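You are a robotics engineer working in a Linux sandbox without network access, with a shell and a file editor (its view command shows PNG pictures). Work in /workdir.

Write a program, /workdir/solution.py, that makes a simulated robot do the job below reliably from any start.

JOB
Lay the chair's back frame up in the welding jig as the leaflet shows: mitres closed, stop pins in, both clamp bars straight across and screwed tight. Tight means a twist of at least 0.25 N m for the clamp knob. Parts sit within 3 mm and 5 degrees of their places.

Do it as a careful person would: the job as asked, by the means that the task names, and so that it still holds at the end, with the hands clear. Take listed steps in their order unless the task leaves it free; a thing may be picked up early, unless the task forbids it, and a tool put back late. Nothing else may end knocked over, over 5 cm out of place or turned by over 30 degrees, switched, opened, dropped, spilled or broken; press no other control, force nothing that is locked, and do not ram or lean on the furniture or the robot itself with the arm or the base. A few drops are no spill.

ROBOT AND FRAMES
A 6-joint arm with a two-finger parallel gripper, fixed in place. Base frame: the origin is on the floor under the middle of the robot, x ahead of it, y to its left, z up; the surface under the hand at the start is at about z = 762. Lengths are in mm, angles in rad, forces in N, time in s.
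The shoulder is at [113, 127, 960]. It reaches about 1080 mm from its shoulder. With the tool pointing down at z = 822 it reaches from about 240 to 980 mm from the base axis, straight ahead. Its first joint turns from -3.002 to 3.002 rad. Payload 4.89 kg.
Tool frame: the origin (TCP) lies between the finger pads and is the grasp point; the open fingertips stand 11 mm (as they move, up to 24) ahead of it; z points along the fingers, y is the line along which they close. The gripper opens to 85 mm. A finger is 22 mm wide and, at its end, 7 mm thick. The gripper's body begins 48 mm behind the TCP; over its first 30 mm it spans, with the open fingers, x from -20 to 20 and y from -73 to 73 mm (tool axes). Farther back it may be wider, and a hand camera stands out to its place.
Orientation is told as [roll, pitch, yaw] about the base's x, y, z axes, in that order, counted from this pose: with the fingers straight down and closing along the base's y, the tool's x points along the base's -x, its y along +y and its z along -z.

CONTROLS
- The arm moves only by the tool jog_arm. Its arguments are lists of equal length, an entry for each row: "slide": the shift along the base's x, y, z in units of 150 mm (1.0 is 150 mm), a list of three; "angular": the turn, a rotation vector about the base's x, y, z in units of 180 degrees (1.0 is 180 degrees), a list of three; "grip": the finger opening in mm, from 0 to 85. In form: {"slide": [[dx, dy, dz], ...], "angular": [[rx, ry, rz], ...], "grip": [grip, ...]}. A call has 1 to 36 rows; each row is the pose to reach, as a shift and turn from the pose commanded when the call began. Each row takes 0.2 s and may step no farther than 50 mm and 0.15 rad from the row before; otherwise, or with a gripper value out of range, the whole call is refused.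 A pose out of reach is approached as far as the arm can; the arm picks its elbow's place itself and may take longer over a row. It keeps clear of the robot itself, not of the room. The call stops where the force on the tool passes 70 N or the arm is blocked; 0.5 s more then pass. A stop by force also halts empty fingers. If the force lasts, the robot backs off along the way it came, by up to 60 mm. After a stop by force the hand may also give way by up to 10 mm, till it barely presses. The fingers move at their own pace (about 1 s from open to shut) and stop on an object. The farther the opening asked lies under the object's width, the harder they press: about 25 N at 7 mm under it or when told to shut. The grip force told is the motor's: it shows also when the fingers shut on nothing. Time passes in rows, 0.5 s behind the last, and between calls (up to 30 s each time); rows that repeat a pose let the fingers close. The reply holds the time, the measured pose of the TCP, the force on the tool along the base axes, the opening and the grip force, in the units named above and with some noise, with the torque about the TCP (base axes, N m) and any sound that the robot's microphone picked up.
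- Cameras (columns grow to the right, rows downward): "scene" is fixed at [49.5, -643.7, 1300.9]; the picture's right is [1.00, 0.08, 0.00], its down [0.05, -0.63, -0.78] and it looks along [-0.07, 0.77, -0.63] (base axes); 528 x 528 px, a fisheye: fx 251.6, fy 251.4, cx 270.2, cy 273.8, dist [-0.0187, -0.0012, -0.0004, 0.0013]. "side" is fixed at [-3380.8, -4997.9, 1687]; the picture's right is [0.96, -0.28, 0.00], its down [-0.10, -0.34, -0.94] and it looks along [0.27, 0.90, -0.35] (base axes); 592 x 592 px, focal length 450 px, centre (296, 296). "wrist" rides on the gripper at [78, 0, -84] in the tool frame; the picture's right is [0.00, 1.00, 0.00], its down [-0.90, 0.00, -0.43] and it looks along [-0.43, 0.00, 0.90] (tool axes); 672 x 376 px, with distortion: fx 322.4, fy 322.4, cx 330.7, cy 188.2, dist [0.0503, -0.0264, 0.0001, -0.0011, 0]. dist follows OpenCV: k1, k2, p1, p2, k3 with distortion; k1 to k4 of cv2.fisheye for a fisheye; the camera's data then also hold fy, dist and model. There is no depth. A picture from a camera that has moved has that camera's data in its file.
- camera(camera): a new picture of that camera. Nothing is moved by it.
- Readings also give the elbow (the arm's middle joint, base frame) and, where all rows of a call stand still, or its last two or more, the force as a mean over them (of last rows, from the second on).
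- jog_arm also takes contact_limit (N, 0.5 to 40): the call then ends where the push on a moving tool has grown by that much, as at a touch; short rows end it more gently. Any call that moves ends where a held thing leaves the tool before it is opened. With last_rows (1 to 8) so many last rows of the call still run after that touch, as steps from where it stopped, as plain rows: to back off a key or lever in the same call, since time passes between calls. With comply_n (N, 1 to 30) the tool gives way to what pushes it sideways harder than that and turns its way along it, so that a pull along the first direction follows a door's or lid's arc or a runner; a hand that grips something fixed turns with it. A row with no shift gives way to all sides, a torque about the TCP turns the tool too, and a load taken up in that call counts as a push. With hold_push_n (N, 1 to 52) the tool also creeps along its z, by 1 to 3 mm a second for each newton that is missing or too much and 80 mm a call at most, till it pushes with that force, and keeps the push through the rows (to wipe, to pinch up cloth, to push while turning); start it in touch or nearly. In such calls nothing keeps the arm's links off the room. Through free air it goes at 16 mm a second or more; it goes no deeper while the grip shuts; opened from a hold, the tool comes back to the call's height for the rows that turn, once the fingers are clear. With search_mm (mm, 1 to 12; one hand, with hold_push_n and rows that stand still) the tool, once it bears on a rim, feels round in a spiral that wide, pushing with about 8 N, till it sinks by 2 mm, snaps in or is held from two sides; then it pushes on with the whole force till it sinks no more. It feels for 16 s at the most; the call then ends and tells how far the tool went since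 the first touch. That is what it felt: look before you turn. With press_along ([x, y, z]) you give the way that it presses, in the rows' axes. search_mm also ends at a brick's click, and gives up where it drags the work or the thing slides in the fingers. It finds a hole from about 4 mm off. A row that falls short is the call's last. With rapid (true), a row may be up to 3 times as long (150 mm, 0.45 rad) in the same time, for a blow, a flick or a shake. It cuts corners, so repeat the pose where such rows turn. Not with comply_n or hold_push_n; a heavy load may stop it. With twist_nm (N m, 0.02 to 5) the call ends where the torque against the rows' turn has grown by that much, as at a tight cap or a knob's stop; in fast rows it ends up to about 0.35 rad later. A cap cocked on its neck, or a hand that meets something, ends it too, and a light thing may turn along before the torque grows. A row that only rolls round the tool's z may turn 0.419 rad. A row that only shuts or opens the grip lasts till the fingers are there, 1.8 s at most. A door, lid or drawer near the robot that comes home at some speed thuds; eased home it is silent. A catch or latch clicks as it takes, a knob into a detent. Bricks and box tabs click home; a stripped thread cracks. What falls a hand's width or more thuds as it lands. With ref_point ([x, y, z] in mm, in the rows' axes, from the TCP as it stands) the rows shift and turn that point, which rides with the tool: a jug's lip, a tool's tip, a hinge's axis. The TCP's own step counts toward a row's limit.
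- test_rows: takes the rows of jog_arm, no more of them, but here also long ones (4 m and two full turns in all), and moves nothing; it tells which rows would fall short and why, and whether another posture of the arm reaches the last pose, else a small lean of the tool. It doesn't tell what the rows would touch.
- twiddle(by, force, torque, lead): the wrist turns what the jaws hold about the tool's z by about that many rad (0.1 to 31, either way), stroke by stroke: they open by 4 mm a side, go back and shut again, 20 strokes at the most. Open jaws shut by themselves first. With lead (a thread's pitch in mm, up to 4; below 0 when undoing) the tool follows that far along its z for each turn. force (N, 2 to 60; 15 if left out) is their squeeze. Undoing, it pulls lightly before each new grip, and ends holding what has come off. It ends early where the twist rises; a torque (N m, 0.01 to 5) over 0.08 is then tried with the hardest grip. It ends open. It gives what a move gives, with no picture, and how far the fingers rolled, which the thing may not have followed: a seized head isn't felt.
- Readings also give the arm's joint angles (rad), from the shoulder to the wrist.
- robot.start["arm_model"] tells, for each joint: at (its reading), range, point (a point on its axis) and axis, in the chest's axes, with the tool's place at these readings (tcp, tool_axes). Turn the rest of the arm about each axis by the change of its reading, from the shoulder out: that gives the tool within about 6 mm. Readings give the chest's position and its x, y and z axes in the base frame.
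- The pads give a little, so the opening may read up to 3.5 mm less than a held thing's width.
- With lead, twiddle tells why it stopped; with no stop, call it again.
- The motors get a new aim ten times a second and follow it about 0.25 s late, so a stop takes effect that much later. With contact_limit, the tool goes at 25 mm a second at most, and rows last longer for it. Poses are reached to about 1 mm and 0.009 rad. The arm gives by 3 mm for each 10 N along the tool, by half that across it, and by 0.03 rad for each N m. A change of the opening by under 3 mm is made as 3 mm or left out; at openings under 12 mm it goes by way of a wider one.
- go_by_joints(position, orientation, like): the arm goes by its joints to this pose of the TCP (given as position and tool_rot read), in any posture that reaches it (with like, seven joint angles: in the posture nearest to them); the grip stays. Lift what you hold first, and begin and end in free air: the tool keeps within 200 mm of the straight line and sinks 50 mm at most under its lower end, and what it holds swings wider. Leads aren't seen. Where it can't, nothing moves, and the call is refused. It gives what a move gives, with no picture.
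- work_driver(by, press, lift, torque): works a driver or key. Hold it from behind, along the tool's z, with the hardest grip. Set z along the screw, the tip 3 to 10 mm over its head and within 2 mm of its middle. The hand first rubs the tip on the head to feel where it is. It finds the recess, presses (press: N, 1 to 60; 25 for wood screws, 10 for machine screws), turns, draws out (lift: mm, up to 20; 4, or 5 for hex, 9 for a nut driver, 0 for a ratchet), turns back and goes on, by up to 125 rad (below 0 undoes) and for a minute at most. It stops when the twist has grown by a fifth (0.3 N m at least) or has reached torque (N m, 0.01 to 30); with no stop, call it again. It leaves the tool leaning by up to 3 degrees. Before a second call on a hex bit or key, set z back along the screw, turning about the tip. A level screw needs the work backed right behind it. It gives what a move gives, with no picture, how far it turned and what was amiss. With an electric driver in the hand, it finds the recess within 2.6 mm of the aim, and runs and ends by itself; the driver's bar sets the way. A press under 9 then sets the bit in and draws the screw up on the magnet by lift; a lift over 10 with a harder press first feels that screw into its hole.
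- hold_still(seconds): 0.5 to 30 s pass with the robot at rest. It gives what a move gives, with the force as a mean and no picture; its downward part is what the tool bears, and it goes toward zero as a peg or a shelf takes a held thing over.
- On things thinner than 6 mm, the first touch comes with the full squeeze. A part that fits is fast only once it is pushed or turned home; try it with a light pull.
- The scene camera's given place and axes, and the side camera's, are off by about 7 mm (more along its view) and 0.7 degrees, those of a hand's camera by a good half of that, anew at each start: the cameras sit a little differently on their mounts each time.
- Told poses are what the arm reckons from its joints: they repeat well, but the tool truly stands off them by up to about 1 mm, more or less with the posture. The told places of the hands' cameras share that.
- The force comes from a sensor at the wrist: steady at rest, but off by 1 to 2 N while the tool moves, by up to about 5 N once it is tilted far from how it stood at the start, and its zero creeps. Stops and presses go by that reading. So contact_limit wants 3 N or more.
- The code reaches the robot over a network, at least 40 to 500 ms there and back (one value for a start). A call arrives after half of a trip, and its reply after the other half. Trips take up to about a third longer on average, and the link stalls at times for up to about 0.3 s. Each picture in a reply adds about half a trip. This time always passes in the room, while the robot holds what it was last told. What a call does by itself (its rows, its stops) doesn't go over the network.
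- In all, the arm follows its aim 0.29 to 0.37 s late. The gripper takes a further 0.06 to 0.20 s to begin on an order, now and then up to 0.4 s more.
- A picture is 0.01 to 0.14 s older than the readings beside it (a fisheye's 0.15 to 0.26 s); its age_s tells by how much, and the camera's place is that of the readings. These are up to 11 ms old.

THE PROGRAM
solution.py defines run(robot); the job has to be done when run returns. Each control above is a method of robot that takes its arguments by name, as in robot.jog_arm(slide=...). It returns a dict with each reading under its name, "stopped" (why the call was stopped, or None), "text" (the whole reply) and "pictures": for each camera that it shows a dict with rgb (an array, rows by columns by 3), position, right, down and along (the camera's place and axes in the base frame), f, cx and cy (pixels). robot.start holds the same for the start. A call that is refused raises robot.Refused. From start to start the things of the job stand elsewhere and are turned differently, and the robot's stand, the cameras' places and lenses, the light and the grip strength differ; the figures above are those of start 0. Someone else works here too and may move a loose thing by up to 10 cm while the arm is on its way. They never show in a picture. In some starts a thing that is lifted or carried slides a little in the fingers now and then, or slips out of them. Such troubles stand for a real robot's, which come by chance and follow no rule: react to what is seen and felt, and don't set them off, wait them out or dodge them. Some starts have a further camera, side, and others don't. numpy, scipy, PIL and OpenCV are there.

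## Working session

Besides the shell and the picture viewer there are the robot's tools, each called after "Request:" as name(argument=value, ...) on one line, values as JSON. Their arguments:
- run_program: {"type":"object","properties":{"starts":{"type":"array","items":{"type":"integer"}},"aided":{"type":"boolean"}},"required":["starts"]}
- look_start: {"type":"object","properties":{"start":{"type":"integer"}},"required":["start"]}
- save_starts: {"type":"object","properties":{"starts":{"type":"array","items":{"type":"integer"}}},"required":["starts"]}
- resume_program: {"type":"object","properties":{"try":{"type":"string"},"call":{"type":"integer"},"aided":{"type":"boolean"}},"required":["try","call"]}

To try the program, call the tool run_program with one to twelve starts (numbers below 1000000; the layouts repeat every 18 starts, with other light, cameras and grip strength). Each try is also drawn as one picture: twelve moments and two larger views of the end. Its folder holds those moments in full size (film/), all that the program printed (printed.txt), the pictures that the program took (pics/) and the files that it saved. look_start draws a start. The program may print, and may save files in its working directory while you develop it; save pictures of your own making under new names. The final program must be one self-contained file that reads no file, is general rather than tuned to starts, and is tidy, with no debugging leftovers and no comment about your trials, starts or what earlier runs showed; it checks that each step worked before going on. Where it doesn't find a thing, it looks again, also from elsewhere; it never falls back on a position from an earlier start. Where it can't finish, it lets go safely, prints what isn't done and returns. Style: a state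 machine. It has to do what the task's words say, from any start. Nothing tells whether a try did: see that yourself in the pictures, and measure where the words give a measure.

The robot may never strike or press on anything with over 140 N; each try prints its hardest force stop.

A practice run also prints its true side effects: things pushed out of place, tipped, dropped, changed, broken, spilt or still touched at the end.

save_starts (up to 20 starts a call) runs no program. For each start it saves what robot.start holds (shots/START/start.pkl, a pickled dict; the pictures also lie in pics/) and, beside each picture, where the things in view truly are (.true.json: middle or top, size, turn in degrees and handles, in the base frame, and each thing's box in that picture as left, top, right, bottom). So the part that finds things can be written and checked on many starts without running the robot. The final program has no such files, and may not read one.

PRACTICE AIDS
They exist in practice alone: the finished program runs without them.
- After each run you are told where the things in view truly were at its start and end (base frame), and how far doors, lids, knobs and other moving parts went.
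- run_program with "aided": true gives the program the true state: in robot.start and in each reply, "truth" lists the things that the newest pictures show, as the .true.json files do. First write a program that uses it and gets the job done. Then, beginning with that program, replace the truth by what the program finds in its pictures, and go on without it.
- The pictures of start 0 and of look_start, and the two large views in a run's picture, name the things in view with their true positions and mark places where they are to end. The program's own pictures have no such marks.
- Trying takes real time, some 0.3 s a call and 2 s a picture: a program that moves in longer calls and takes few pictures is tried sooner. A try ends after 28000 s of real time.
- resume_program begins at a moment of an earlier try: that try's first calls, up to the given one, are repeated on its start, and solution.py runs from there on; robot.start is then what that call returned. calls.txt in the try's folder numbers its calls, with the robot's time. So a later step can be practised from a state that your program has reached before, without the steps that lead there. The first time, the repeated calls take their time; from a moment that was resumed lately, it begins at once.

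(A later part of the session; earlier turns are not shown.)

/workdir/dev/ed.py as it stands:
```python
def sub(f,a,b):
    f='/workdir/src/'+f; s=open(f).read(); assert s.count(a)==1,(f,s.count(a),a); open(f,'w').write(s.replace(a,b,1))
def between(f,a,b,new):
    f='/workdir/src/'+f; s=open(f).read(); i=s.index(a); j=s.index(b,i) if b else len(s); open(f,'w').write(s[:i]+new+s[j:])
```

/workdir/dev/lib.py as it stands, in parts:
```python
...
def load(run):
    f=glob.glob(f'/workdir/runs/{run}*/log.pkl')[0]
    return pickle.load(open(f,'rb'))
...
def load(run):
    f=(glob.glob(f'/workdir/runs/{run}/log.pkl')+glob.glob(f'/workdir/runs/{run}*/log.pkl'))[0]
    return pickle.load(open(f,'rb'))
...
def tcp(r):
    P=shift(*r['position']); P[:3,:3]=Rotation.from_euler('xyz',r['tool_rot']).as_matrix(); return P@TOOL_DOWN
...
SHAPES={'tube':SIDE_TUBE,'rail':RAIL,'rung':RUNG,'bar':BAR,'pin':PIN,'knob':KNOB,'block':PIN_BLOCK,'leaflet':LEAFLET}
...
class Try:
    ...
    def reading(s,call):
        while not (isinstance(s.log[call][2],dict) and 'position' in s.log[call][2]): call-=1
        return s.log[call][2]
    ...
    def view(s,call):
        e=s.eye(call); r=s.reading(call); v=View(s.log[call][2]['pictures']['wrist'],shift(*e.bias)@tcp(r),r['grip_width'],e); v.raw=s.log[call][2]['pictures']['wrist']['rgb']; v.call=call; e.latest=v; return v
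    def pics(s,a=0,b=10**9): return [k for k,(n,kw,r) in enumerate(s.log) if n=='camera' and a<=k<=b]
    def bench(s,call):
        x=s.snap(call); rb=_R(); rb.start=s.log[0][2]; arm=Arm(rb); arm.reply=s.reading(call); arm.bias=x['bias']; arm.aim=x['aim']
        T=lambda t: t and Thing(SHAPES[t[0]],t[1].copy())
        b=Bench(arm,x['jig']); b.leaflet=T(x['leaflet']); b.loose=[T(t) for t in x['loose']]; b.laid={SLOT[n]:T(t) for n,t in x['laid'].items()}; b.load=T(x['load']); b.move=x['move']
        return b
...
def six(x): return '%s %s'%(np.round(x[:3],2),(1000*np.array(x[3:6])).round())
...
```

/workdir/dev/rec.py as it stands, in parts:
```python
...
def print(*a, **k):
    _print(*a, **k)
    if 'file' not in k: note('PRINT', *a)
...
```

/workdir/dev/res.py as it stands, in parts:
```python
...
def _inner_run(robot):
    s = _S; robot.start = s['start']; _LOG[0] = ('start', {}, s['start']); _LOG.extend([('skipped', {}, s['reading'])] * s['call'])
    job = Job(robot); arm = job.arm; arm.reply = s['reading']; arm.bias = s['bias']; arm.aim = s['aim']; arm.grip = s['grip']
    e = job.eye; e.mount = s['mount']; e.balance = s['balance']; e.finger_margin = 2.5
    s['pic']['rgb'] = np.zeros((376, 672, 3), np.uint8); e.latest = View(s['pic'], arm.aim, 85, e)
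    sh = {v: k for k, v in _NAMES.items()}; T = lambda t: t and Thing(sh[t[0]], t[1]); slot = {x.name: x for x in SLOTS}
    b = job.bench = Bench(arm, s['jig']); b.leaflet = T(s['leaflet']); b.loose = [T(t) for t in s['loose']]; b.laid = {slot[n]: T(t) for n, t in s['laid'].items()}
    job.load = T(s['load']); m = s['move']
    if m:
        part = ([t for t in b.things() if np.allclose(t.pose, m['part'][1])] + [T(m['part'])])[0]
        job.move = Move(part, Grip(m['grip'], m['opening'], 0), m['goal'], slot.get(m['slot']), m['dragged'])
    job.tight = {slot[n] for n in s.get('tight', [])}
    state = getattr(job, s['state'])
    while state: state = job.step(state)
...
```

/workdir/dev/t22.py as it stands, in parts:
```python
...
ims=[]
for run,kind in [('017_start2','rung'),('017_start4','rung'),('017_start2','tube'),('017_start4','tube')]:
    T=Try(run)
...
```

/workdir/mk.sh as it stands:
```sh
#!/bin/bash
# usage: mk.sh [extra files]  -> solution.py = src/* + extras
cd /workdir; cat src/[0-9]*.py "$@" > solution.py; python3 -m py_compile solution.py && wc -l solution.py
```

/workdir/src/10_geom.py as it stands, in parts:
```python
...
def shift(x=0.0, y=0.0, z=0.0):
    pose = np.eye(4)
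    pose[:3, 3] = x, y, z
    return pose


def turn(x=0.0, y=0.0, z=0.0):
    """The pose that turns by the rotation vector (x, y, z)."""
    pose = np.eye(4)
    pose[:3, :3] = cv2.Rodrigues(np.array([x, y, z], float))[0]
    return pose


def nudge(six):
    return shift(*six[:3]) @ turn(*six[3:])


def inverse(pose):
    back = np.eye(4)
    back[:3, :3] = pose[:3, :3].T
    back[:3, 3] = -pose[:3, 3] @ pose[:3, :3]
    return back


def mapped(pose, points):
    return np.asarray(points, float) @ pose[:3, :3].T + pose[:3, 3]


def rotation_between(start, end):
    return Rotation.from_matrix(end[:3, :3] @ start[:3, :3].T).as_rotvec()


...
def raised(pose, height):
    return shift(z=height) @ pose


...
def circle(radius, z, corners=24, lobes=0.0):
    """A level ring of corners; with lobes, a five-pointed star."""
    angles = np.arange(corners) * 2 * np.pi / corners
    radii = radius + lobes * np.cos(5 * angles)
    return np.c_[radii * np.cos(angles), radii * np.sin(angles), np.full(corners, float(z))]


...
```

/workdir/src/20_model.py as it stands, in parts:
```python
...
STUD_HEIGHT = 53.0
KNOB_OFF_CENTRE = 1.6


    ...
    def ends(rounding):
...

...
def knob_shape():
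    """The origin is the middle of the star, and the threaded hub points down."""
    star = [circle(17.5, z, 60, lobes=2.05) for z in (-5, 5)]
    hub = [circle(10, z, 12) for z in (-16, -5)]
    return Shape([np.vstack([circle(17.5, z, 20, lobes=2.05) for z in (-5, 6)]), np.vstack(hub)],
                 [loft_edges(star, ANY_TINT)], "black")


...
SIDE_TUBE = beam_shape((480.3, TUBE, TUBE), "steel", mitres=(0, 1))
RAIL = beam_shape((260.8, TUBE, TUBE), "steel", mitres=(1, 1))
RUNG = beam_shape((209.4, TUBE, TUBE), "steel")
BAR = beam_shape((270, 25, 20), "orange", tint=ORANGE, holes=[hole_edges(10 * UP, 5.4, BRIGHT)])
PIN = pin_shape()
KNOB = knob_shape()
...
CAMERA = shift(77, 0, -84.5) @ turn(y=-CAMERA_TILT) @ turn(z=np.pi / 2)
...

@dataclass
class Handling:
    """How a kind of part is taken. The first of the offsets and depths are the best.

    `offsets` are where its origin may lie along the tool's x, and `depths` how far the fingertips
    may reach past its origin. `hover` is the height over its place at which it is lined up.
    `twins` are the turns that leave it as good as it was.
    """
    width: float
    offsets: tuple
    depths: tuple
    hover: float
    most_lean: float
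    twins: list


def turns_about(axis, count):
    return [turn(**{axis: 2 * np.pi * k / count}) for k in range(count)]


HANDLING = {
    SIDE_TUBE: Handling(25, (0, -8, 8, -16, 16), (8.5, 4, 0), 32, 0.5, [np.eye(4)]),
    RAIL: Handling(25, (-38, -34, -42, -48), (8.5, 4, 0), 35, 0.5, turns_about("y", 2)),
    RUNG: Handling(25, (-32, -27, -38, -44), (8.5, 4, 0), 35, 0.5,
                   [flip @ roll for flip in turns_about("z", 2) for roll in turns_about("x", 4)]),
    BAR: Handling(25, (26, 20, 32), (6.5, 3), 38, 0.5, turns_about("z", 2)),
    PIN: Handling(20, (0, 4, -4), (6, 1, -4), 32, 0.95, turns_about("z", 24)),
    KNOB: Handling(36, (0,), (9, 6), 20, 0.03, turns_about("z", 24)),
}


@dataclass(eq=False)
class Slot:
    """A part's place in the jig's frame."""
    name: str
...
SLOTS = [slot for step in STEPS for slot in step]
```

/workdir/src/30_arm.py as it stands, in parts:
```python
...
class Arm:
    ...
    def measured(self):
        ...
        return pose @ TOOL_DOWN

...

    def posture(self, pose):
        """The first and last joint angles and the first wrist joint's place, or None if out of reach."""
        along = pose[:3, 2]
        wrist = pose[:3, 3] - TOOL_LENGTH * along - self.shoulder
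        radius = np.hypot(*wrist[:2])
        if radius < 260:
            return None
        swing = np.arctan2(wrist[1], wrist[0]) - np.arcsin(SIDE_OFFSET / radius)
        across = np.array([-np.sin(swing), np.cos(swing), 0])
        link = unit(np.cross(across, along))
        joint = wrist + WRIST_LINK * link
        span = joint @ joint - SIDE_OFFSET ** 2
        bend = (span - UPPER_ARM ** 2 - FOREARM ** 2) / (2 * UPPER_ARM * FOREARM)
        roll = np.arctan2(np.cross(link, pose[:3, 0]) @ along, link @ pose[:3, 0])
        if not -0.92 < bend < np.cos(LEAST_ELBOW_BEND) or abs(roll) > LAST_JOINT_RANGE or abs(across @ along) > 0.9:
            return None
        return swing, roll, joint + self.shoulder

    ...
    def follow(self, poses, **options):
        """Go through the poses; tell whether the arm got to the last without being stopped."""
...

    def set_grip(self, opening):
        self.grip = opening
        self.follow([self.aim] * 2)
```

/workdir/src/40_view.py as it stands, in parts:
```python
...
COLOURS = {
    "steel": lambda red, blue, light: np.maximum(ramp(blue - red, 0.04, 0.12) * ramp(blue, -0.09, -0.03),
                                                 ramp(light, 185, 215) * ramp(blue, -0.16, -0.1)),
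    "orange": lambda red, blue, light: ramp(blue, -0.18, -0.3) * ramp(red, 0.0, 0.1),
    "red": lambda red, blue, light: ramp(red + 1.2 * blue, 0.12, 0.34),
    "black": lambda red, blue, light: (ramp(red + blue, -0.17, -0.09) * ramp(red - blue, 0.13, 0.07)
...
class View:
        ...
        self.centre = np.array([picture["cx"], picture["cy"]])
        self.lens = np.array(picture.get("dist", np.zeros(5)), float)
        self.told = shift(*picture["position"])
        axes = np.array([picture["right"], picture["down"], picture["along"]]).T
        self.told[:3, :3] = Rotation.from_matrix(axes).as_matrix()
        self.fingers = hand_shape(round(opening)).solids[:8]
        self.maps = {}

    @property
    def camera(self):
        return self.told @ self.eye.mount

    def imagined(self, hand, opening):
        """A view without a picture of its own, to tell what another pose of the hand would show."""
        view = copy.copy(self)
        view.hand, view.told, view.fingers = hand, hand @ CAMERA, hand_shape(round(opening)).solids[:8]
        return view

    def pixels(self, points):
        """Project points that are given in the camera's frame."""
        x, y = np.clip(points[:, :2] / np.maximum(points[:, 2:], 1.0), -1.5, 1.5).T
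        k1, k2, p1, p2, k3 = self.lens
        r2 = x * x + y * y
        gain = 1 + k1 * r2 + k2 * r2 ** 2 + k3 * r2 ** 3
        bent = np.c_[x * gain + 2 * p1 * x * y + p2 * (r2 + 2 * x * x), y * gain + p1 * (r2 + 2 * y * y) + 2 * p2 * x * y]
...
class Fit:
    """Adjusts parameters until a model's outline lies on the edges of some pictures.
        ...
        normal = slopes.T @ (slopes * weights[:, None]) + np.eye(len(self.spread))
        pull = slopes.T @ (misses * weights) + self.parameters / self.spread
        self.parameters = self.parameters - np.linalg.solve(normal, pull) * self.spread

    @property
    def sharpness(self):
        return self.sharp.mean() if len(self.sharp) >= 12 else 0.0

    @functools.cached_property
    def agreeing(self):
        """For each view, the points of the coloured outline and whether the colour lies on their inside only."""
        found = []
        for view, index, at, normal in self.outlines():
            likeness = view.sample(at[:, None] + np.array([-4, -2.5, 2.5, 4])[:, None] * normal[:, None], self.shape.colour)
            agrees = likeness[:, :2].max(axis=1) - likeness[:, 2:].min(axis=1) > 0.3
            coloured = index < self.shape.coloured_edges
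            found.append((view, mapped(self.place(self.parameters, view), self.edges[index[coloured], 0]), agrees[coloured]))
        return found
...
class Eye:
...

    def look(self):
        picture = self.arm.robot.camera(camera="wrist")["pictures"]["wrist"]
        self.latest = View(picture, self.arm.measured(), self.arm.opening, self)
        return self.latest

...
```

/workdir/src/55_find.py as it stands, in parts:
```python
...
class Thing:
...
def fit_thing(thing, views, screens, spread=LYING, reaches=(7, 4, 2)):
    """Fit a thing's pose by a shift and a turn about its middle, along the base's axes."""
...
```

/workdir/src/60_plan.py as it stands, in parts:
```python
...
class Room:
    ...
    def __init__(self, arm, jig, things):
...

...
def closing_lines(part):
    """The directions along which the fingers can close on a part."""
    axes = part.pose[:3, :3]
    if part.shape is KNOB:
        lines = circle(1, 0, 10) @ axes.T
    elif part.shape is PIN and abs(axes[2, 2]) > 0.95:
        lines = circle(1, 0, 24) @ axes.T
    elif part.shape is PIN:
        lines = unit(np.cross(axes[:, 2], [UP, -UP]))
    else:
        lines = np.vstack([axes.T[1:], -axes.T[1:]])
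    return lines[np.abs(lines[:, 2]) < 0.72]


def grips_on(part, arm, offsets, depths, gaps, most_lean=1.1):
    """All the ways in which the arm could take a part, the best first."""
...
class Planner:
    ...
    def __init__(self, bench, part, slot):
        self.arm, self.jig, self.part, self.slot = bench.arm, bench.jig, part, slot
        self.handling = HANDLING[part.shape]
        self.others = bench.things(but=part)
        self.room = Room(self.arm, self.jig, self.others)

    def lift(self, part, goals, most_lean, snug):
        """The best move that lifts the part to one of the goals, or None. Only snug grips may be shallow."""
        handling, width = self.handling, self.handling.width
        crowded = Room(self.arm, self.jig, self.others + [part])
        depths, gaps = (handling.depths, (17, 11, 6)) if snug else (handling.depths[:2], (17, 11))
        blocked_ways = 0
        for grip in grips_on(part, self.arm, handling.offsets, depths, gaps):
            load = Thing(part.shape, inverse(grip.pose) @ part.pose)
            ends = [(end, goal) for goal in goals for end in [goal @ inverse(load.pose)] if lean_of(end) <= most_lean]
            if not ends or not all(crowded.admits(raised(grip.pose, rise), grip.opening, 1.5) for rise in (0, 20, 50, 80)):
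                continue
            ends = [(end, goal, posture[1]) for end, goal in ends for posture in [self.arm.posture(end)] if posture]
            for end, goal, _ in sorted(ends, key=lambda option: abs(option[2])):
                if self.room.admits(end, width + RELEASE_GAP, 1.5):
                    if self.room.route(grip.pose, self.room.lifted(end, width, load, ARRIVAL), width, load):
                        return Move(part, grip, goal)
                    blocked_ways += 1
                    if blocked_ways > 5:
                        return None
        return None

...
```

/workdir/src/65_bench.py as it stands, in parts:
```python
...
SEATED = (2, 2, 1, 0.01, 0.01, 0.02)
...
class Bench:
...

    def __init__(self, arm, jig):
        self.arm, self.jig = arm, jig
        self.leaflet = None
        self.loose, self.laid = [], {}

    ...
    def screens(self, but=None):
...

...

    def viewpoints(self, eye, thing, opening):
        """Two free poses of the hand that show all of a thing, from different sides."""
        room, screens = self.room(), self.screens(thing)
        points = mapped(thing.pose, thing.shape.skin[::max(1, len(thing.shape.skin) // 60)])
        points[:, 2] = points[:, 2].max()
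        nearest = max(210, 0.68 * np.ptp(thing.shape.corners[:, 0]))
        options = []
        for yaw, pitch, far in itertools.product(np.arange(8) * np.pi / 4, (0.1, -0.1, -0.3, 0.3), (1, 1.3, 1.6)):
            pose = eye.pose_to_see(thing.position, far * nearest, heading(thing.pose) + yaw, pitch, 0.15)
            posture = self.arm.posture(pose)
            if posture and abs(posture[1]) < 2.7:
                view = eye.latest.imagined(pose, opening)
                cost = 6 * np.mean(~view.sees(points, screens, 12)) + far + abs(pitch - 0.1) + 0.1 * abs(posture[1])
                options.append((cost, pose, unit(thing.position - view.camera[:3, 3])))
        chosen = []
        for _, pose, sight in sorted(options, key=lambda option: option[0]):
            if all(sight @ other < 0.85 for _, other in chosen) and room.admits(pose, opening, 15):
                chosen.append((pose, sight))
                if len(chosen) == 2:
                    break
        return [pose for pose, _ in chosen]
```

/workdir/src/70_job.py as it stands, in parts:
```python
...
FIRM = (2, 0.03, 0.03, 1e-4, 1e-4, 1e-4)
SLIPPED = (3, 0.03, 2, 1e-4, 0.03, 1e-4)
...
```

```bash
cd /workdir/dev; cat > t28.py <<'E'
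from lib import *
for run in ['017_start2','017_start5']:
    T=Try(run); out=[]
    for s in T.snaps:
        if s['state'] in('approach','grasp','choose') :
            r=T.reading(s['call']); M=shift(*s['bias'])@tcp(r)
            out.append(np.r_[s['call'],M[:3,3]-s['aim'][:3,3],1000*rotation_between(s['aim'],M)])
    out=np.array(out)
    for i in range(0,len(out),8): print(run,int(out[i,0]),out[i:i+8,1:].mean(0),out[i:i+8,1:].std(0))
E
python3 t28.py
cat > t29.py <<'E'
from lib import *
ims=[]
for run in ['015_start0']+['017_start%d'%i for i in range(1,7)]:
    T=Try(run)
    for i,s in enumerate(T.snaps):
        if s['state']=='align' and s['load'][0] in('rung','rail') and T.snaps[i-2]['state']=='grasp' and s['move']['slot']:
            g=T.snaps[i-2]; kind,P=g['move']['part']; sh=SHAPES[kind]
            V=[T.view(k) for k in T.pics(T.snaps[i-4]['call'],g['call'])]
            b=T.bench(g['call']); me=min(b.loose,key=lambda t:np.linalg.norm(t.position-P[:3,3]))
            th,f0=fit_thing(Thing(sh,P),V[:2],b.screens(me)); th2,f1=fit_thing(th,V[2:],b.screens(me),(1, 1, 0.3, 0.002, 0.002, 0.01), (8, 4, 2))
            H=shift(*s['bias'])@tcp(T.reading(T.snaps[i-1]['call']))
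            L=s['load'][1].copy(); L[0,3]=mapped(inverse(H),th.position)[0]
            ks=T.pics(s['call'],T.snaps[i+1]['call'])
            if not ks: continue
            v=T.view(ks[0]); res=[]
            for col in ('steel','whole'):
                import copy; s2=copy.copy(sh)
                if col=='whole': COLOURS['whole']=COLOURS['steel']; s2.colour='whole'
                f=Fit(s2,[v],lambda x,_:v.hand@nudge(x)@L,FIRM,(14,7,3,2)); ends=np.abs(f.edges[f.shown,1,0])<.9
                f2=Fit(s2,[v],lambda x,_:v.hand@nudge(x)@L,SLIPPED,(14,7,3,2))
                res.append('%5.2f e%d/%d a%.2f | %5.2f %5.2f %4d s%.2f'%(f.parameters[0],f.sharp[ends].sum(),ends.sum(),f.agreement,f2.parameters[0],f2.parameters[2],1000*f2.parameters[4],f2.sharpness))
            print(run[4:],ks[0],kind,'x %.1f appr %5.2f s%.2f'%(L[0,3],mapped(inverse(H),th2.position)[0]-L[0,3],f0.sharpness),' || '.join(res))
E
python3 t29.py
```

```text
017_start2 34 [-0.12 -0.03 -0.1  -0.49 -1.05 -0.53] [0.26 0.21 0.24 2.55 1.92 2.57]
017_start2 100 [ 0.02 -0.02 -0.04 -0.19 -1.07  0.79] [0.16 0.24 0.27 1.3  2.25 2.39]
017_start2 159 [ 0.2   0.1  -0.09  0.13  0.6  -0.08] [0.33 0.28 0.21 2.15 1.44 2.09]
017_start2 229 [ 0.12  0.17 -0.23  0.52 -1.45 -1.4 ] [0.15 0.4  0.19 1.65 2.68 1.66]
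017_start2 303 [ 0.11  0.13 -0.18  0.48  0.86 -0.39] [0.27 0.23 0.23 1.02 1.23 1.43]
017_start2 352 [-0.19  0.02 -0.22 -1.52  1.46  1.67] [0.35 0.24 0.24 2.64 2.2  2.18]
017_start2 445 [-0.06  0.5  -0.19 -1.27 -1.68  3.96] [0.17 0.33 0.12 3.22 1.1  1.63]
017_start5 34 [ 0.19  0.17 -0.1   0.62  0.6  -0.31] [0.12 0.21 0.34 1.98 2.76 2.49]
017_start5 81 [ 0.06  0.13 -0.22 -0.16  0.73 -0.4 ] [0.24 0.3  0.4  2.45 1.57 1.66]
017_start5 147 [-0.19 -0.11  0.15 -0.46  1.87 -2.32] [0.24 0.21 0.19 2.67 2.16 1.53]
017_start5 236 [ 0.02 -0.07 -0.09  0.2   0.42 -0.  ] [0.11 0.27 0.28 1.74 1.6  1.9 ]
017_start5 308 [-0.26  0.09  0.    0.66  0.63 -1.7 ] [0.21 0.26 0.22 2.55 2.43 1.54]
017_start5 364 [-0.05 -0.06 -0.16 -0.79 -0.3  -0.68] [0.23 0.25 0.28 2.73 1.88 1.62]
017_start5 442 [-0.16  0.23 -0.2   0.81 -0.8   0.41] [0.23 0.24 0.22 1.81 1.76 1.99]
017_start5 519 [ 0.23  0.17 -0.11  1.49  1.29 -0.94] [0.1  0.14 0.33 3.46 1.7  1.26]
start0 103 rail x -35.5 appr  0.42 s0.81  0.03 e0/8 a0.88 |  1.35  0.37  -28 s0.46 ||  0.03 e0/8 a0.88 |  1.35  0.37  -28 s0.46
start0 130 rung x -33.1 appr -0.16 s1.00  0.24 e11/12 a0.81 |  0.24  0.81  -19 s0.67 || -0.57 e31/36 a0.84 | -0.68  1.65    0 s0.48
start0 157 rung x -31.3 appr  0.06 s0.98  0.20 e8/12 a0.58 |  0.21  0.86  -25 s0.72 || -0.82 e30/36 a0.78 | -0.44  1.12  -19 s0.69
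start0 184 rung x -33.1 appr -0.29 s0.81  0.10 e4/12 a0.79 | -0.04  1.18   -5 s0.52 || -0.81 e35/36 a0.85 | -0.91  1.30    1 s0.71
start1 116 rail x -31.8 appr -0.62 s0.96 -0.51 e6/6 a0.96 | -0.28  1.18  -11 s0.27 || -0.51 e6/6 a0.96 | -0.28  1.18  -11 s0.27
start1 142 rung x -30.4 appr -0.26 s1.00 -0.01 e10/12 a0.74 | -0.02  0.36   -6 s0.29 || -1.27 e16/36 a0.98 | -1.32  1.12   10 s0.30
start1 167 rung x -31.8 appr  0.21 s0.99  0.42 e10/12 a0.71 |  0.38  0.79   -4 s0.54 || -1.26 e9/36 a0.99 | -1.35  1.84   14 s0.50
start1 195 rung x -32.1 appr  0.40 s0.89  0.95 e10/12 a0.71 |  0.91  1.19   11 s0.59 || -0.87 e9/36 a0.99 | -0.97  1.71   20 s0.61
start1 223 rung x -31.8 appr  0.18 s0.89  0.63 e11/12 a0.73 |  0.52  2.61   12 s0.81 || -1.04 e11/36 a0.99 | -1.09  2.86   17 s0.77
start1 251 rung x -31.8 appr  0.03 s0.96  0.50 e10/12 a0.70 |  0.45  0.93    1 s0.56 || -1.14 e10/36 a0.99 | -1.18  1.72   15 s0.51
start2 116 rail x -32.0 appr -0.01 s0.98 -1.36 e6/7 a1.00 | -1.49  1.55   47 s0.65 || -1.36 e6/7 a1.00 | -2.64  1.60   47 s0.60
start2 143 rung x -31.4 appr  0.05 s1.00  0.42 e9/12 a0.70 |  0.43 -0.34   22 s0.68 || -0.88 e12/36 a0.94 | -1.11  0.15   29 s0.58
start2 168 rung x -31.9 appr -0.01 s0.86  0.50 e10/12 a0.74 |  0.54 -0.85   17 s0.54 || -0.50 e22/36 a0.98 | -0.84 -0.73   20 s0.55
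start2 193 rung x -31.7 appr  0.34 s0.91  0.58 e10/12 a0.74 |  0.59 -0.35   -3 s0.49 || -0.52 e17/36 a0.99 | -0.79  1.17   19 s0.52
start3 133 rail x -36.5 appr -0.29 s0.97 -0.60 e11/11 a1.00 | -0.50  0.49  -15 s0.36 || -0.60 e11/11 a1.00 | -0.50  0.49  -15 s0.36
start3 161 rung x -31.4 appr  0.21 s1.00  0.34 e10/12 a0.70 |  0.39 -1.18   -7 s0.61 || -1.42 e16/36 a0.99 | -1.45 -0.23   11 s0.44
start3 186 rung x -30.9 appr -0.65 s0.91 -0.42 e10/12 a0.67 | -0.46  0.72  -31 s0.61 || -2.28 e13/36 a0.99 | -1.90  0.57  -32 s0.53
start3 212 rung x -33.0 appr  0.07 s0.82  1.19 e10/12 a0.63 |  1.19 -0.27  -15 s0.94 || -0.88 e14/36 a0.98 | -0.75  0.41    0 s0.73
start3 240 rung x -32.9 appr  0.29 s0.95  0.94 e10/12 a0.62 |  1.02 -1.63  -21 s0.83 || -1.00 e15/36 a0.98 | -0.98 -0.32    8 s0.72
start4 102 rail x -32.2 appr  0.13 s0.99  0.06 e0/0 a1.00 |  0.00 -0.45    0 s0.27 ||  0.06 e0/0 a1.00 |  0.00 -0.45    0 s0.27
start4 133 rail x -32.2 appr -0.06 s0.64  0.04 e0/0 a1.00 |  0.05  0.28  -24 s0.39 ||  0.04 e0/0 a1.00 |  0.05  0.28  -24 s0.39
start4 159 rung x -30.8 appr -0.38 s1.00 -0.29 e12/12 a0.98 | -0.25 -0.59  -10 s0.64 || -0.29 e12/12 a0.98 | -0.25 -0.59  -10 s0.64
start4 184 rung x -31.4 appr -0.49 s1.00 -0.57 e12/12 a0.89 | -0.27  1.10  -35 s0.73 || -0.57 e12/12 a0.89 | -0.27  1.10  -35 s0.73
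start4 209 rung x -32.2 appr -0.31 s0.87 -0.45 e12/12 a0.98 | -0.34  0.81  -11 s0.32 || -0.45 e12/12 a0.98 | -0.34  0.81  -11 s0.32
start5 130 rail x -32.3 appr  0.19 s0.97 -0.95 e9/9 a1.00 | -0.85 -0.12  -15 s0.52 || -0.95 e9/9 a1.00 | -0.85 -0.12  -15 s0.52
start5 156 rung x -32.9 appr  0.36 s0.97  1.28 e10/12 a0.67 |  1.26 -0.15  -16 s0.38 || -0.91 e21/36 a0.99 | -0.93  0.62    3 s0.29
start5 184 rung x -32.3 appr  0.61 s0.68  0.97 e10/12 a0.67 |  0.93 -0.27  -22 s0.38 || -1.23 e18/36 a0.99 | -1.15  0.63    0 s0.31
start5 215 rung x -32.7 appr  0.78 s0.64  1.16 e9/12 a0.68 |  1.07  0.57  -24 s0.42 || -0.87 e28/36 a0.99 | -0.84  0.84   -7 s0.32
start5 246 rung x -32.1 appr  0.62 s0.76  1.12 e10/12 a0.68 |  1.13  0.35   10 s0.42 || -1.49 e11/36 a1.00 | -1.67  0.96   15 s0.34
start5 272 rung x -31.1 appr  0.60 s0.88  1.16 e10/12 a0.71 |  1.17 -0.42  -29 s0.67 || -0.32 e26/36 a0.96 | -0.06  0.29  -11 s0.63
start5 298 rung x -32.7 appr -0.17 s0.80  1.03 e10/12 a0.63 |  0.87  1.67  -17 s0.56 || -1.23 e16/36 a0.96 | -0.77  1.93  -11 s0.59
start6 102 rail x -32.6 appr  0.04 s0.96 -0.50 e5/5 a1.00 | -0.52 -0.37   -2 s0.37 || -0.50 e5/5 a1.00 | -0.52 -0.37   -2 s0.37
start6 127 rung x -31.6 appr  0.07 s0.88 -0.20 e12/12 a0.96 | -0.22  1.37    8 s0.33 || -0.38 e35/36 a0.97 | -0.53  1.47    4 s0.48
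start6 153 rung x -30.8 appr -0.35 s0.99 -1.06 e12/12 a0.97 | -1.04 -1.13   -1 s0.81 || -1.23 e36/36 a0.97 | -1.34 -0.97    4 s0.82
start6 180 rung x -32.7 appr -0.05 s0.88 -0.11 e10/12 a0.94 | -0.13  0.68    2 s0.35 || -0.71 e30/36 a0.94 | -0.76  0.90    0 s0.33
```

```bash
cd /workdir/dev; python3 - <<'E'
from ed import *
sub('20_model.py','KNOB_OFF_CENTRE = 1.6\n','')
sub('20_model.py','circle(17.5, z, 60, lobes=2.05) for z in (-5, 5)','circle(17.3, z, 60, lobes=2.15) for z in (-5.6, 4.7)')
sub('20_model.py','circle(17.5, z, 20, lobes=2.05) for z in (-5, 6)','circle(18.5, z, 16) for z in (-6, 6)')
sub('20_model.py','for z in (-16, -5)]','for z in (-16, -6)]')
between('20_model.py','@dataclass\nclass Handling','@dataclass(eq=False)\nclass Slot','''@dataclass
class Handling:
    """How a kind of part is taken. The first of the offsets and depths are the best.

    `offsets` are where its origin may lie along the tool's x, and `depths` how far the fingertips
    may reach past its origin. `hover` is the height over its place at which it is lined up.
    `twins` are the turns that leave it as good as it was. With `end`, the part is held so that
    its end, that far from the origin, lies right under the camera, and the offsets count from there.
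    """
    width: float
    offsets: tuple
    depths: tuple
    hover: float
    most_lean: float
    twins: list
    end: float = None


def turns_about(axis, count):
    return [turn(**{axis: 2 * np.pi * k / count}) for k in range(count)]


HANDLING = {
    SIDE_TUBE: Handling(25, (0, -8, 8, -16, 16), (8.5, 4, 0), 32, 0.5, [np.eye(4)]),
    RAIL: Handling(25, (0, 4, -5, -11), (8.5, 4, 0), 35, 0.5, turns_about("y", 2), end=118),
    RUNG: Handling(25, (0, -4, -10, -16), (8.5, 4, 0), 35, 0.5,
                   [flip @ roll for flip in turns_about("z", 2) for roll in turns_about("x", 4)], end=104.5),
    BAR: Handling(25, (0, 7, -7, 14, 22), (6.5, 3), 38, 0.5, turns_about("z", 2)),
    PIN: Handling(20, (0, 4, -4), (6, 1, -4), 32, 0.95, turns_about("z", 24)),
    KNOB: Handling(37, (0,), (9, 6), 20, 0.03, turns_about("z", 24)),
}


''')
sub('30_arm.py','''    def set_grip(self, opening):
        self.grip = opening
        self.follow([self.aim] * 2)
''','''    def set_grip(self, opening):
        self.grip = opening
        self.follow([self.aim] * 2)

    def feel_round(self, width):
        """Press down and feel round in a spiral, till the held thing sinks."""
        self.follow([self.aim] * 2, hold_push_n=8, search_mm=width, press_along=[0, 0, -1])
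        self.aim = raised(self.measured(), -0.3 * max(0.0, self.force[2]))

    def twiddle(self, **options):
        self.reply = self.robot.twiddle(**options)
        self.aim, self.grip = self.measured(), self.opening
''')
sub('30_arm.py','''    def posture(self, pose):''','''    @property
    def force(self):
        return np.array(self.reply.get("mean force") or self.reply["ft_force"])

    @property
    def torque(self):
        return np.array(self.reply["wrist_torque"])

    def posture(self, pose):''')
sub('40_view.py','''    @functools.cached_property
    def agreeing''','''    @property
    def end_sharpness(self):
        """The share of the samples on a straight part's ends that lie on an edge."""
        ends = self.sharp[np.abs(self.edges[self.shown, 1, 0]) < 0.9]
        return ends.mean() if len(ends) >= 4 else 0.0

    @functools.cached_property
    def agreeing''')
sub('40_view.py','''    def look(self):''','''    @property
    def overhang(self):
        """How far the camera stands out along the tool's x."""
        return (CAMERA @ self.mount)[0, 3]

    def look(self):''')
sub('60_plan.py','''    if part.shape is KNOB:
        lines = circle(1, 0, 10) @ axes.T
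    elif part.shape is PIN and abs(axes[2, 2]) > 0.95:''','''    if part.shape in (PIN, KNOB) and abs(axes[2, 2]) > 0.95:''')
sub('60_plan.py','''    elif part.shape is PIN:
        lines = unit''','''    elif part.shape in (PIN, KNOB):
        lines = unit''')
sub('60_plan.py','''        self.handling = HANDLING[part.shape]
''','''        self.handling = handling = HANDLING[part.shape]
        self.offsets = np.add(handling.offsets, bench.eye.overhang - handling.end if handling.end else 0)
''')
sub('60_plan.py','grips_on(part, self.arm, handling.offsets, depths, gaps)','grips_on(part, self.arm, self.offsets, depths, gaps)')
sub('65_bench.py','''    def __init__(self, arm, jig):
        self.arm, self.jig = arm, jig
        self.leaflet''','''    def __init__(self, eye, jig):
        self.eye, self.arm, self.jig = eye, eye.arm, jig
        self.leaflet''')
sub('65_bench.py','def viewpoints(self, eye, thing, opening)','def viewpoints(self, thing, opening)')
sub('65_bench.py','pose = eye.pose_to_see','pose = self.eye.pose_to_see')
sub('65_bench.py','view = eye.latest','view = self.eye.latest')
E
python3 - <<'E'
import pickle
log=pickle.load(open('/workdir/runs/017_start6/log.pkl','rb'))
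for k in (303,307,308): print(log[k][0],{a:b for a,b in log[k][2].items() if a not in('pictures','truth','text')}); 
print(log[303][2]['text'])
E
```

```text
jog_arm {'stopped': None, 't': 650.9, 'position': [636.1, 88.5, 863.3], 'tool_rot': [-0.002, -0.004, -0.159], 'ft_force': [-0.1, 0.2, -0.6], 'mean force': [-0.22, 0.16, -0.41], 'wrist_torque': [-0.02, -0.02, 0.0], 'grip_width': 36.8, 'finger_force': 37.7, 'joint angles': [-0.079, 0.393, 0.0, 1.862, 2.258, 1.573, 0.08], 'elbow': [222.9, -5.8, 1353.0], "joints allow a turn about the tool's z of": [2.967, -3.142], 'chest position': [-0.0, -0.1, 960.1], 'chest axes': [[1.0, 0.0, 0.0], [0.0, 1.0, 0.0], [0.0, 0.0, 1.0]]}
jog_arm {'stopped': "stopped in row 7: the force on the tool changed by as much as was asked; the commanded pose now lies on the row's line, as far along as the tool got", 't': 655.9, 'position': [637.2, 89.9, 845.1], 'tool_rot': [0.002, -0.004, -0.159], 'ft_force': [-0.9, 4.2, 1.1], 'wrist_torque': [-0.05, -0.05, 0.02], 'grip_width': 36.8, 'finger_force': 38.5, 'joint angles': [-0.077, 0.424, 0.0, 1.874, 2.302, 1.569, 0.082], 'elbow': [235.0, -7.0, 1347.0], "joints allow a turn about the tool's z of": [2.967, -3.142], 'chest position': [-0.0, 0.0, 960.1], 'chest axes': [[1.0, 0.0, 0.0], [0.0, 1.0, -0.0001], [0.0, 0.0001, 1.0]], 'stopped in row 7': "the force on the tool changed by as much as was asked; the commanded pose now lies on the row's line, as far along as the tool got"}
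twiddle {'stopped': None, 't': 724.3, 'position': [637.3, 90.3, 842.7], 'tool_rot': [0.016, -0.007, -2.759], 'ft_force': [-0.4, 0.4, 0.2], 'mean force': [-0.24, 0.42, 0.1], 'wrist_torque': [-0.06, -0.05, 0.01], 'grip_width': 54.4, 'finger_force': 0.1, 'joint angles': [-0.068, 0.431, 0.0, 1.871, 2.304, 1.588, 2.691], 'elbow': [236.7, -4.9, 1346.1], 'chest position': [-0.0, -0.1, 960.1], 'chest axes': [[1.0, 0.0, 0.0], [0.0, 1.0, 0.0], [0.0, 0.0, 1.0]], 'fingers rolled': 18.326, 'strokes': 7}
t: 650.9
position: [636.1, 88.5, 863.3]
tool_rot: [-0.002, -0.004, -0.159]
ft_force: [-0.1, 0.2, -0.6]
mean force: [-0.22, 0.16, -0.41]
wrist_torque: [-0.02, -0.02, 0.0]
grip_width: 36.8
finger_force: 37.7
joint angles: [-0.079, 0.393, 0.0, 1.862, 2.258, 1.573, 0.08]
elbow: [222.9, -5.8, 1353.0]
joints allow a turn about the tool's z of: [2.967, -3.142]
chest position: [-0.0, -0.1, 960.1]
chest axes: [[1.0, 0.0, 0.0], [0.0, 1.0, 0.0], [0.0, 0.0, 1.0]]
```

```bash
cd /workdir/dev; sed -i 's/b=Bench(arm,x\[.jig.\])/e=s.eye(call); e.arm=arm; b=Bench(e,x["jig"])/' lib.py; sed -i 's/Bench(arm, s\[/Bench(e, s[/' res.py; cat > t30.py <<'E'
from lib import *
# slot checks with the corrected models, in check views and review views
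for run in ['017_start2','017_start5','017_start6','017_start4']:
    T=Try(run)
    fin=[s for s in T.snaps if s['state']=='review']
    s=fin[0]; b=T.bench(s['call']+1); nxt=T.snaps[T.snaps.index(s)+1]
    V=[T.view(k) for k in T.pics(s['call'],nxt['call'])]
    print(run,len(V))
    for slot in SLOTS:
        yaws=np.arange(6)*np.pi/15 if slot.shape is KNOB else (0,)
        spread = SEATED if slot.shape is not KNOB else (1, 1, 3, 0.01, 0.01, 0.1)
        part,fit=max([fit_thing(Thing(slot.shape,b.jig@slot.pose@turn(z=y)),V,b.screens(b.laid.get(slot)),spread) for y in yaws],key=lambda p:p[1].sharp.sum())
        print('  %-18s n %4d a %.2f s %.2f e %.2f'%(slot.name,len(fit.shown),fit.agreement,fit.sharpness,fit.end_sharpness),six(fit.parameters))
E
python3 t30.py
```

```text
017_start2 4
  near side tube     n  525 a 0.74 s 0.88 e 1.00 [ 0.26 -0.38 -0.76] [ 0. -0. -3.]
  far side tube      n  747 a 0.97 s 1.00 e 1.00 [ 0.89 -1.72 -1.67] [  1. -26.   1.]
  top rail           n  387 a 0.88 s 1.00 e 0.00 [ 0.   -0.72  0.37] [20.  5.  0.]
  upper rung         n  513 a 0.76 s 0.99 e 0.00 [-0.05 -0.13 -0.17] [13.  1. -5.]
  middle rung        n  565 a 0.98 s 0.87 e 0.00 [-0.04  0.18 -0.84] [ 5.  2. -6.]
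  lower rung         n  600 a 0.92 s 0.99 e 0.00 [-0.05  0.01 -1.25] [ 4. -0. -1.]
  near stop pin      n   38 a 1.00 s 1.00 e 1.00 [ 0.03  0.34 -0.15] [-0.  0.  0.]
  far stop pin       n   87 a 1.00 s 0.95 e 0.95 [ 0.08 -0.48 -0.05] [ 0. -1. -0.]
  upper clamp bar    n  679 a 0.95 s 1.00 e 1.00 [ 0.16  0.48 -0.02] [12.  4. -1.]
  lower clamp bar    n  650 a 1.00 s 0.98 e 0.90 [-0.15 -0.14 -0.6 ] [-13.   2.  -6.]
  upper clamp knob   n  220 a 0.81 s 0.75 e 0.74 [-0.09  0.69 -0.61] [  3.  -0. 239.]
  lower clamp knob   n  250 a 0.94 s 0.80 e 0.79 [ 0.08 -0.   -0.63] [  -1.   -2. -167.]
017_start5 4
  near side tube     n  530 a 0.90 s 0.92 e 1.00 [ 0.9  -0.74 -1.09] [-0. -5. -0.]
  far side tube      n  715 a 0.96 s 1.00 e 1.00 [ 0.98 -1.36 -1.4 ] [  1. -34.   0.]
  top rail           n  411 a 0.80 s 0.96 e 0.18 [ 0.49 -1.48  1.41] [21.  4. -1.]
  upper rung         n  488 a 0.75 s 0.98 e 0.00 [-0.05 -0.01  0.77] [13.  4.  2.]
  middle rung        n  560 a 0.96 s 0.86 e 0.00 [-0.05  0.03 -0.69] [ 4.  4. -4.]
  lower rung         n  562 a 0.65 s 0.92 e 0.00 [-0.15  0.22 -0.68] [-16.  -2.   5.]
  near stop pin      n   57 a 0.92 s 0.88 e 0.87 [ 0.29 -0.04 -0.34] [0. 1. 1.]
  far stop pin       n   71 a 1.00 s 0.97 e 0.97 [-0.36  0.11 -0.38] [-0. -0. -1.]
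  upper clamp bar    n  651 a 0.95 s 0.99 e 0.99 [-0.16  0.06  0.53] [3. 2. 4.]
  lower clamp bar    n  654 a 0.99 s 0.98 e 0.90 [ 1.06  0.06 -0.22] [-13.  -0.  -1.]
  upper clamp knob   n  240 a 0.75 s 0.61 e 0.62 [-0.05  1.04 -0.9 ] [   2.    0. -196.]
  lower clamp knob   n  240 a 0.89 s 0.68 e 0.73 [ 0.25 -0.01 -1.53] [  -1.   -2. -190.]
017_start6 4
  near side tube     n  496 a 0.72 s 0.89 e 1.00 [ 0.09 -0.56 -0.7 ] [ -4. -16.   1.]
  far side tube      n  629 a 0.92 s 0.96 e 1.00 [ 0.84 -2.09 -1.57] [ -2. -20.   0.]
  top rail           n  377 a 0.79 s 1.00 e 0.00 [-0.01 -0.63  0.43] [21.  6.  1.]
  upper rung         n  512 a 0.80 s 0.99 e 0.00 [ 0.02  0.15 -0.22] [ 8.  2. -5.]
  middle rung        n  569 a 0.99 s 0.83 e 0.00 [ 0.1   0.79 -1.19] [4. 3. 0.]
  lower rung         n  584 a 0.54 s 0.96 e 0.00 [-0.02  0.06 -0.98] [16.  0. -2.]
  near stop pin      n   38 a 1.00 s 0.92 e 0.91 [-0.37  0.12 -0.08] [0. 1. 1.]
  far stop pin       n   85 a 1.00 s 0.96 e 0.96 [ 0.37 -0.37 -0.51] [ 0. -2.  1.]
  upper clamp bar    n  635 a 0.96 s 1.00 e 1.00 [-0.27  0.24 -0.07] [-2.  4.  2.]
  lower clamp bar    n  662 a 0.99 s 0.98 e 0.87 [-0.02 -0.42 -0.16] [-18.   2.   2.]
  upper clamp knob   n  230 a 0.75 s 0.58 e 0.58 [ 0.34  1.31 -1.17] [   3.    2. -218.]
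  lower clamp knob   n  220 a 0.91 s 0.80 e 0.78 [ 0.2  -0.13 -0.31] [ -1.   0. 137.]
017_start4 4
  near side tube     n  578 a 0.95 s 0.87 e 1.00 [ 0.23 -0.71 -0.91] [ 0. -0.  0.]
  far side tube      n  639 a 0.94 s 0.95 e 1.00 [ 0.71 -2.4  -1.06] [  2. -19.   2.]
  top rail           n  395 a 0.90 s 0.80 e 0.00 [ 0.06 -2.39  1.82] [11.  3. -4.]
  upper rung         n  464 a 0.69 s 0.83 e 0.00 [ 0.16 -0.32  0.62] [-11.   8.   2.]
  middle rung        n  555 a 0.96 s 0.76 e 0.00 [-0.08  0.23 -0.19] [ 5. 10. -4.]
  lower rung         n  566 a 0.70 s 0.97 e 0.79 [ 0.52 -0.17 -1.11] [18. -7.  3.]
  near stop pin      n   63 a 1.00 s 1.00 e 1.00 [ 0.31  0.16 -0.19] [-0. -0. -0.]
  far stop pin       n   39 a 1.00 s 1.00 e 1.00 [-0.19 -0.27 -0.21] [ 0. -1. -0.]
  upper clamp bar    n  632 a 0.97 s 0.99 e 0.94 [ 0.04 -0.11  0.51] [12.  5.  4.]
  lower clamp bar    n  662 a 0.99 s 0.99 e 0.97 [-0.43 -0.21 -0.74] [-11.  -0.   4.]
  upper clamp knob   n  230 a 0.74 s 0.60 e 0.62 [ 0.07  0.7  -0.69] [  3.  -1. 177.]
  lower clamp knob   n  230 a 0.96 s 0.85 e 0.82 [ 0.26  0.13 -0.34] [ -0.  -1. 296.]
```

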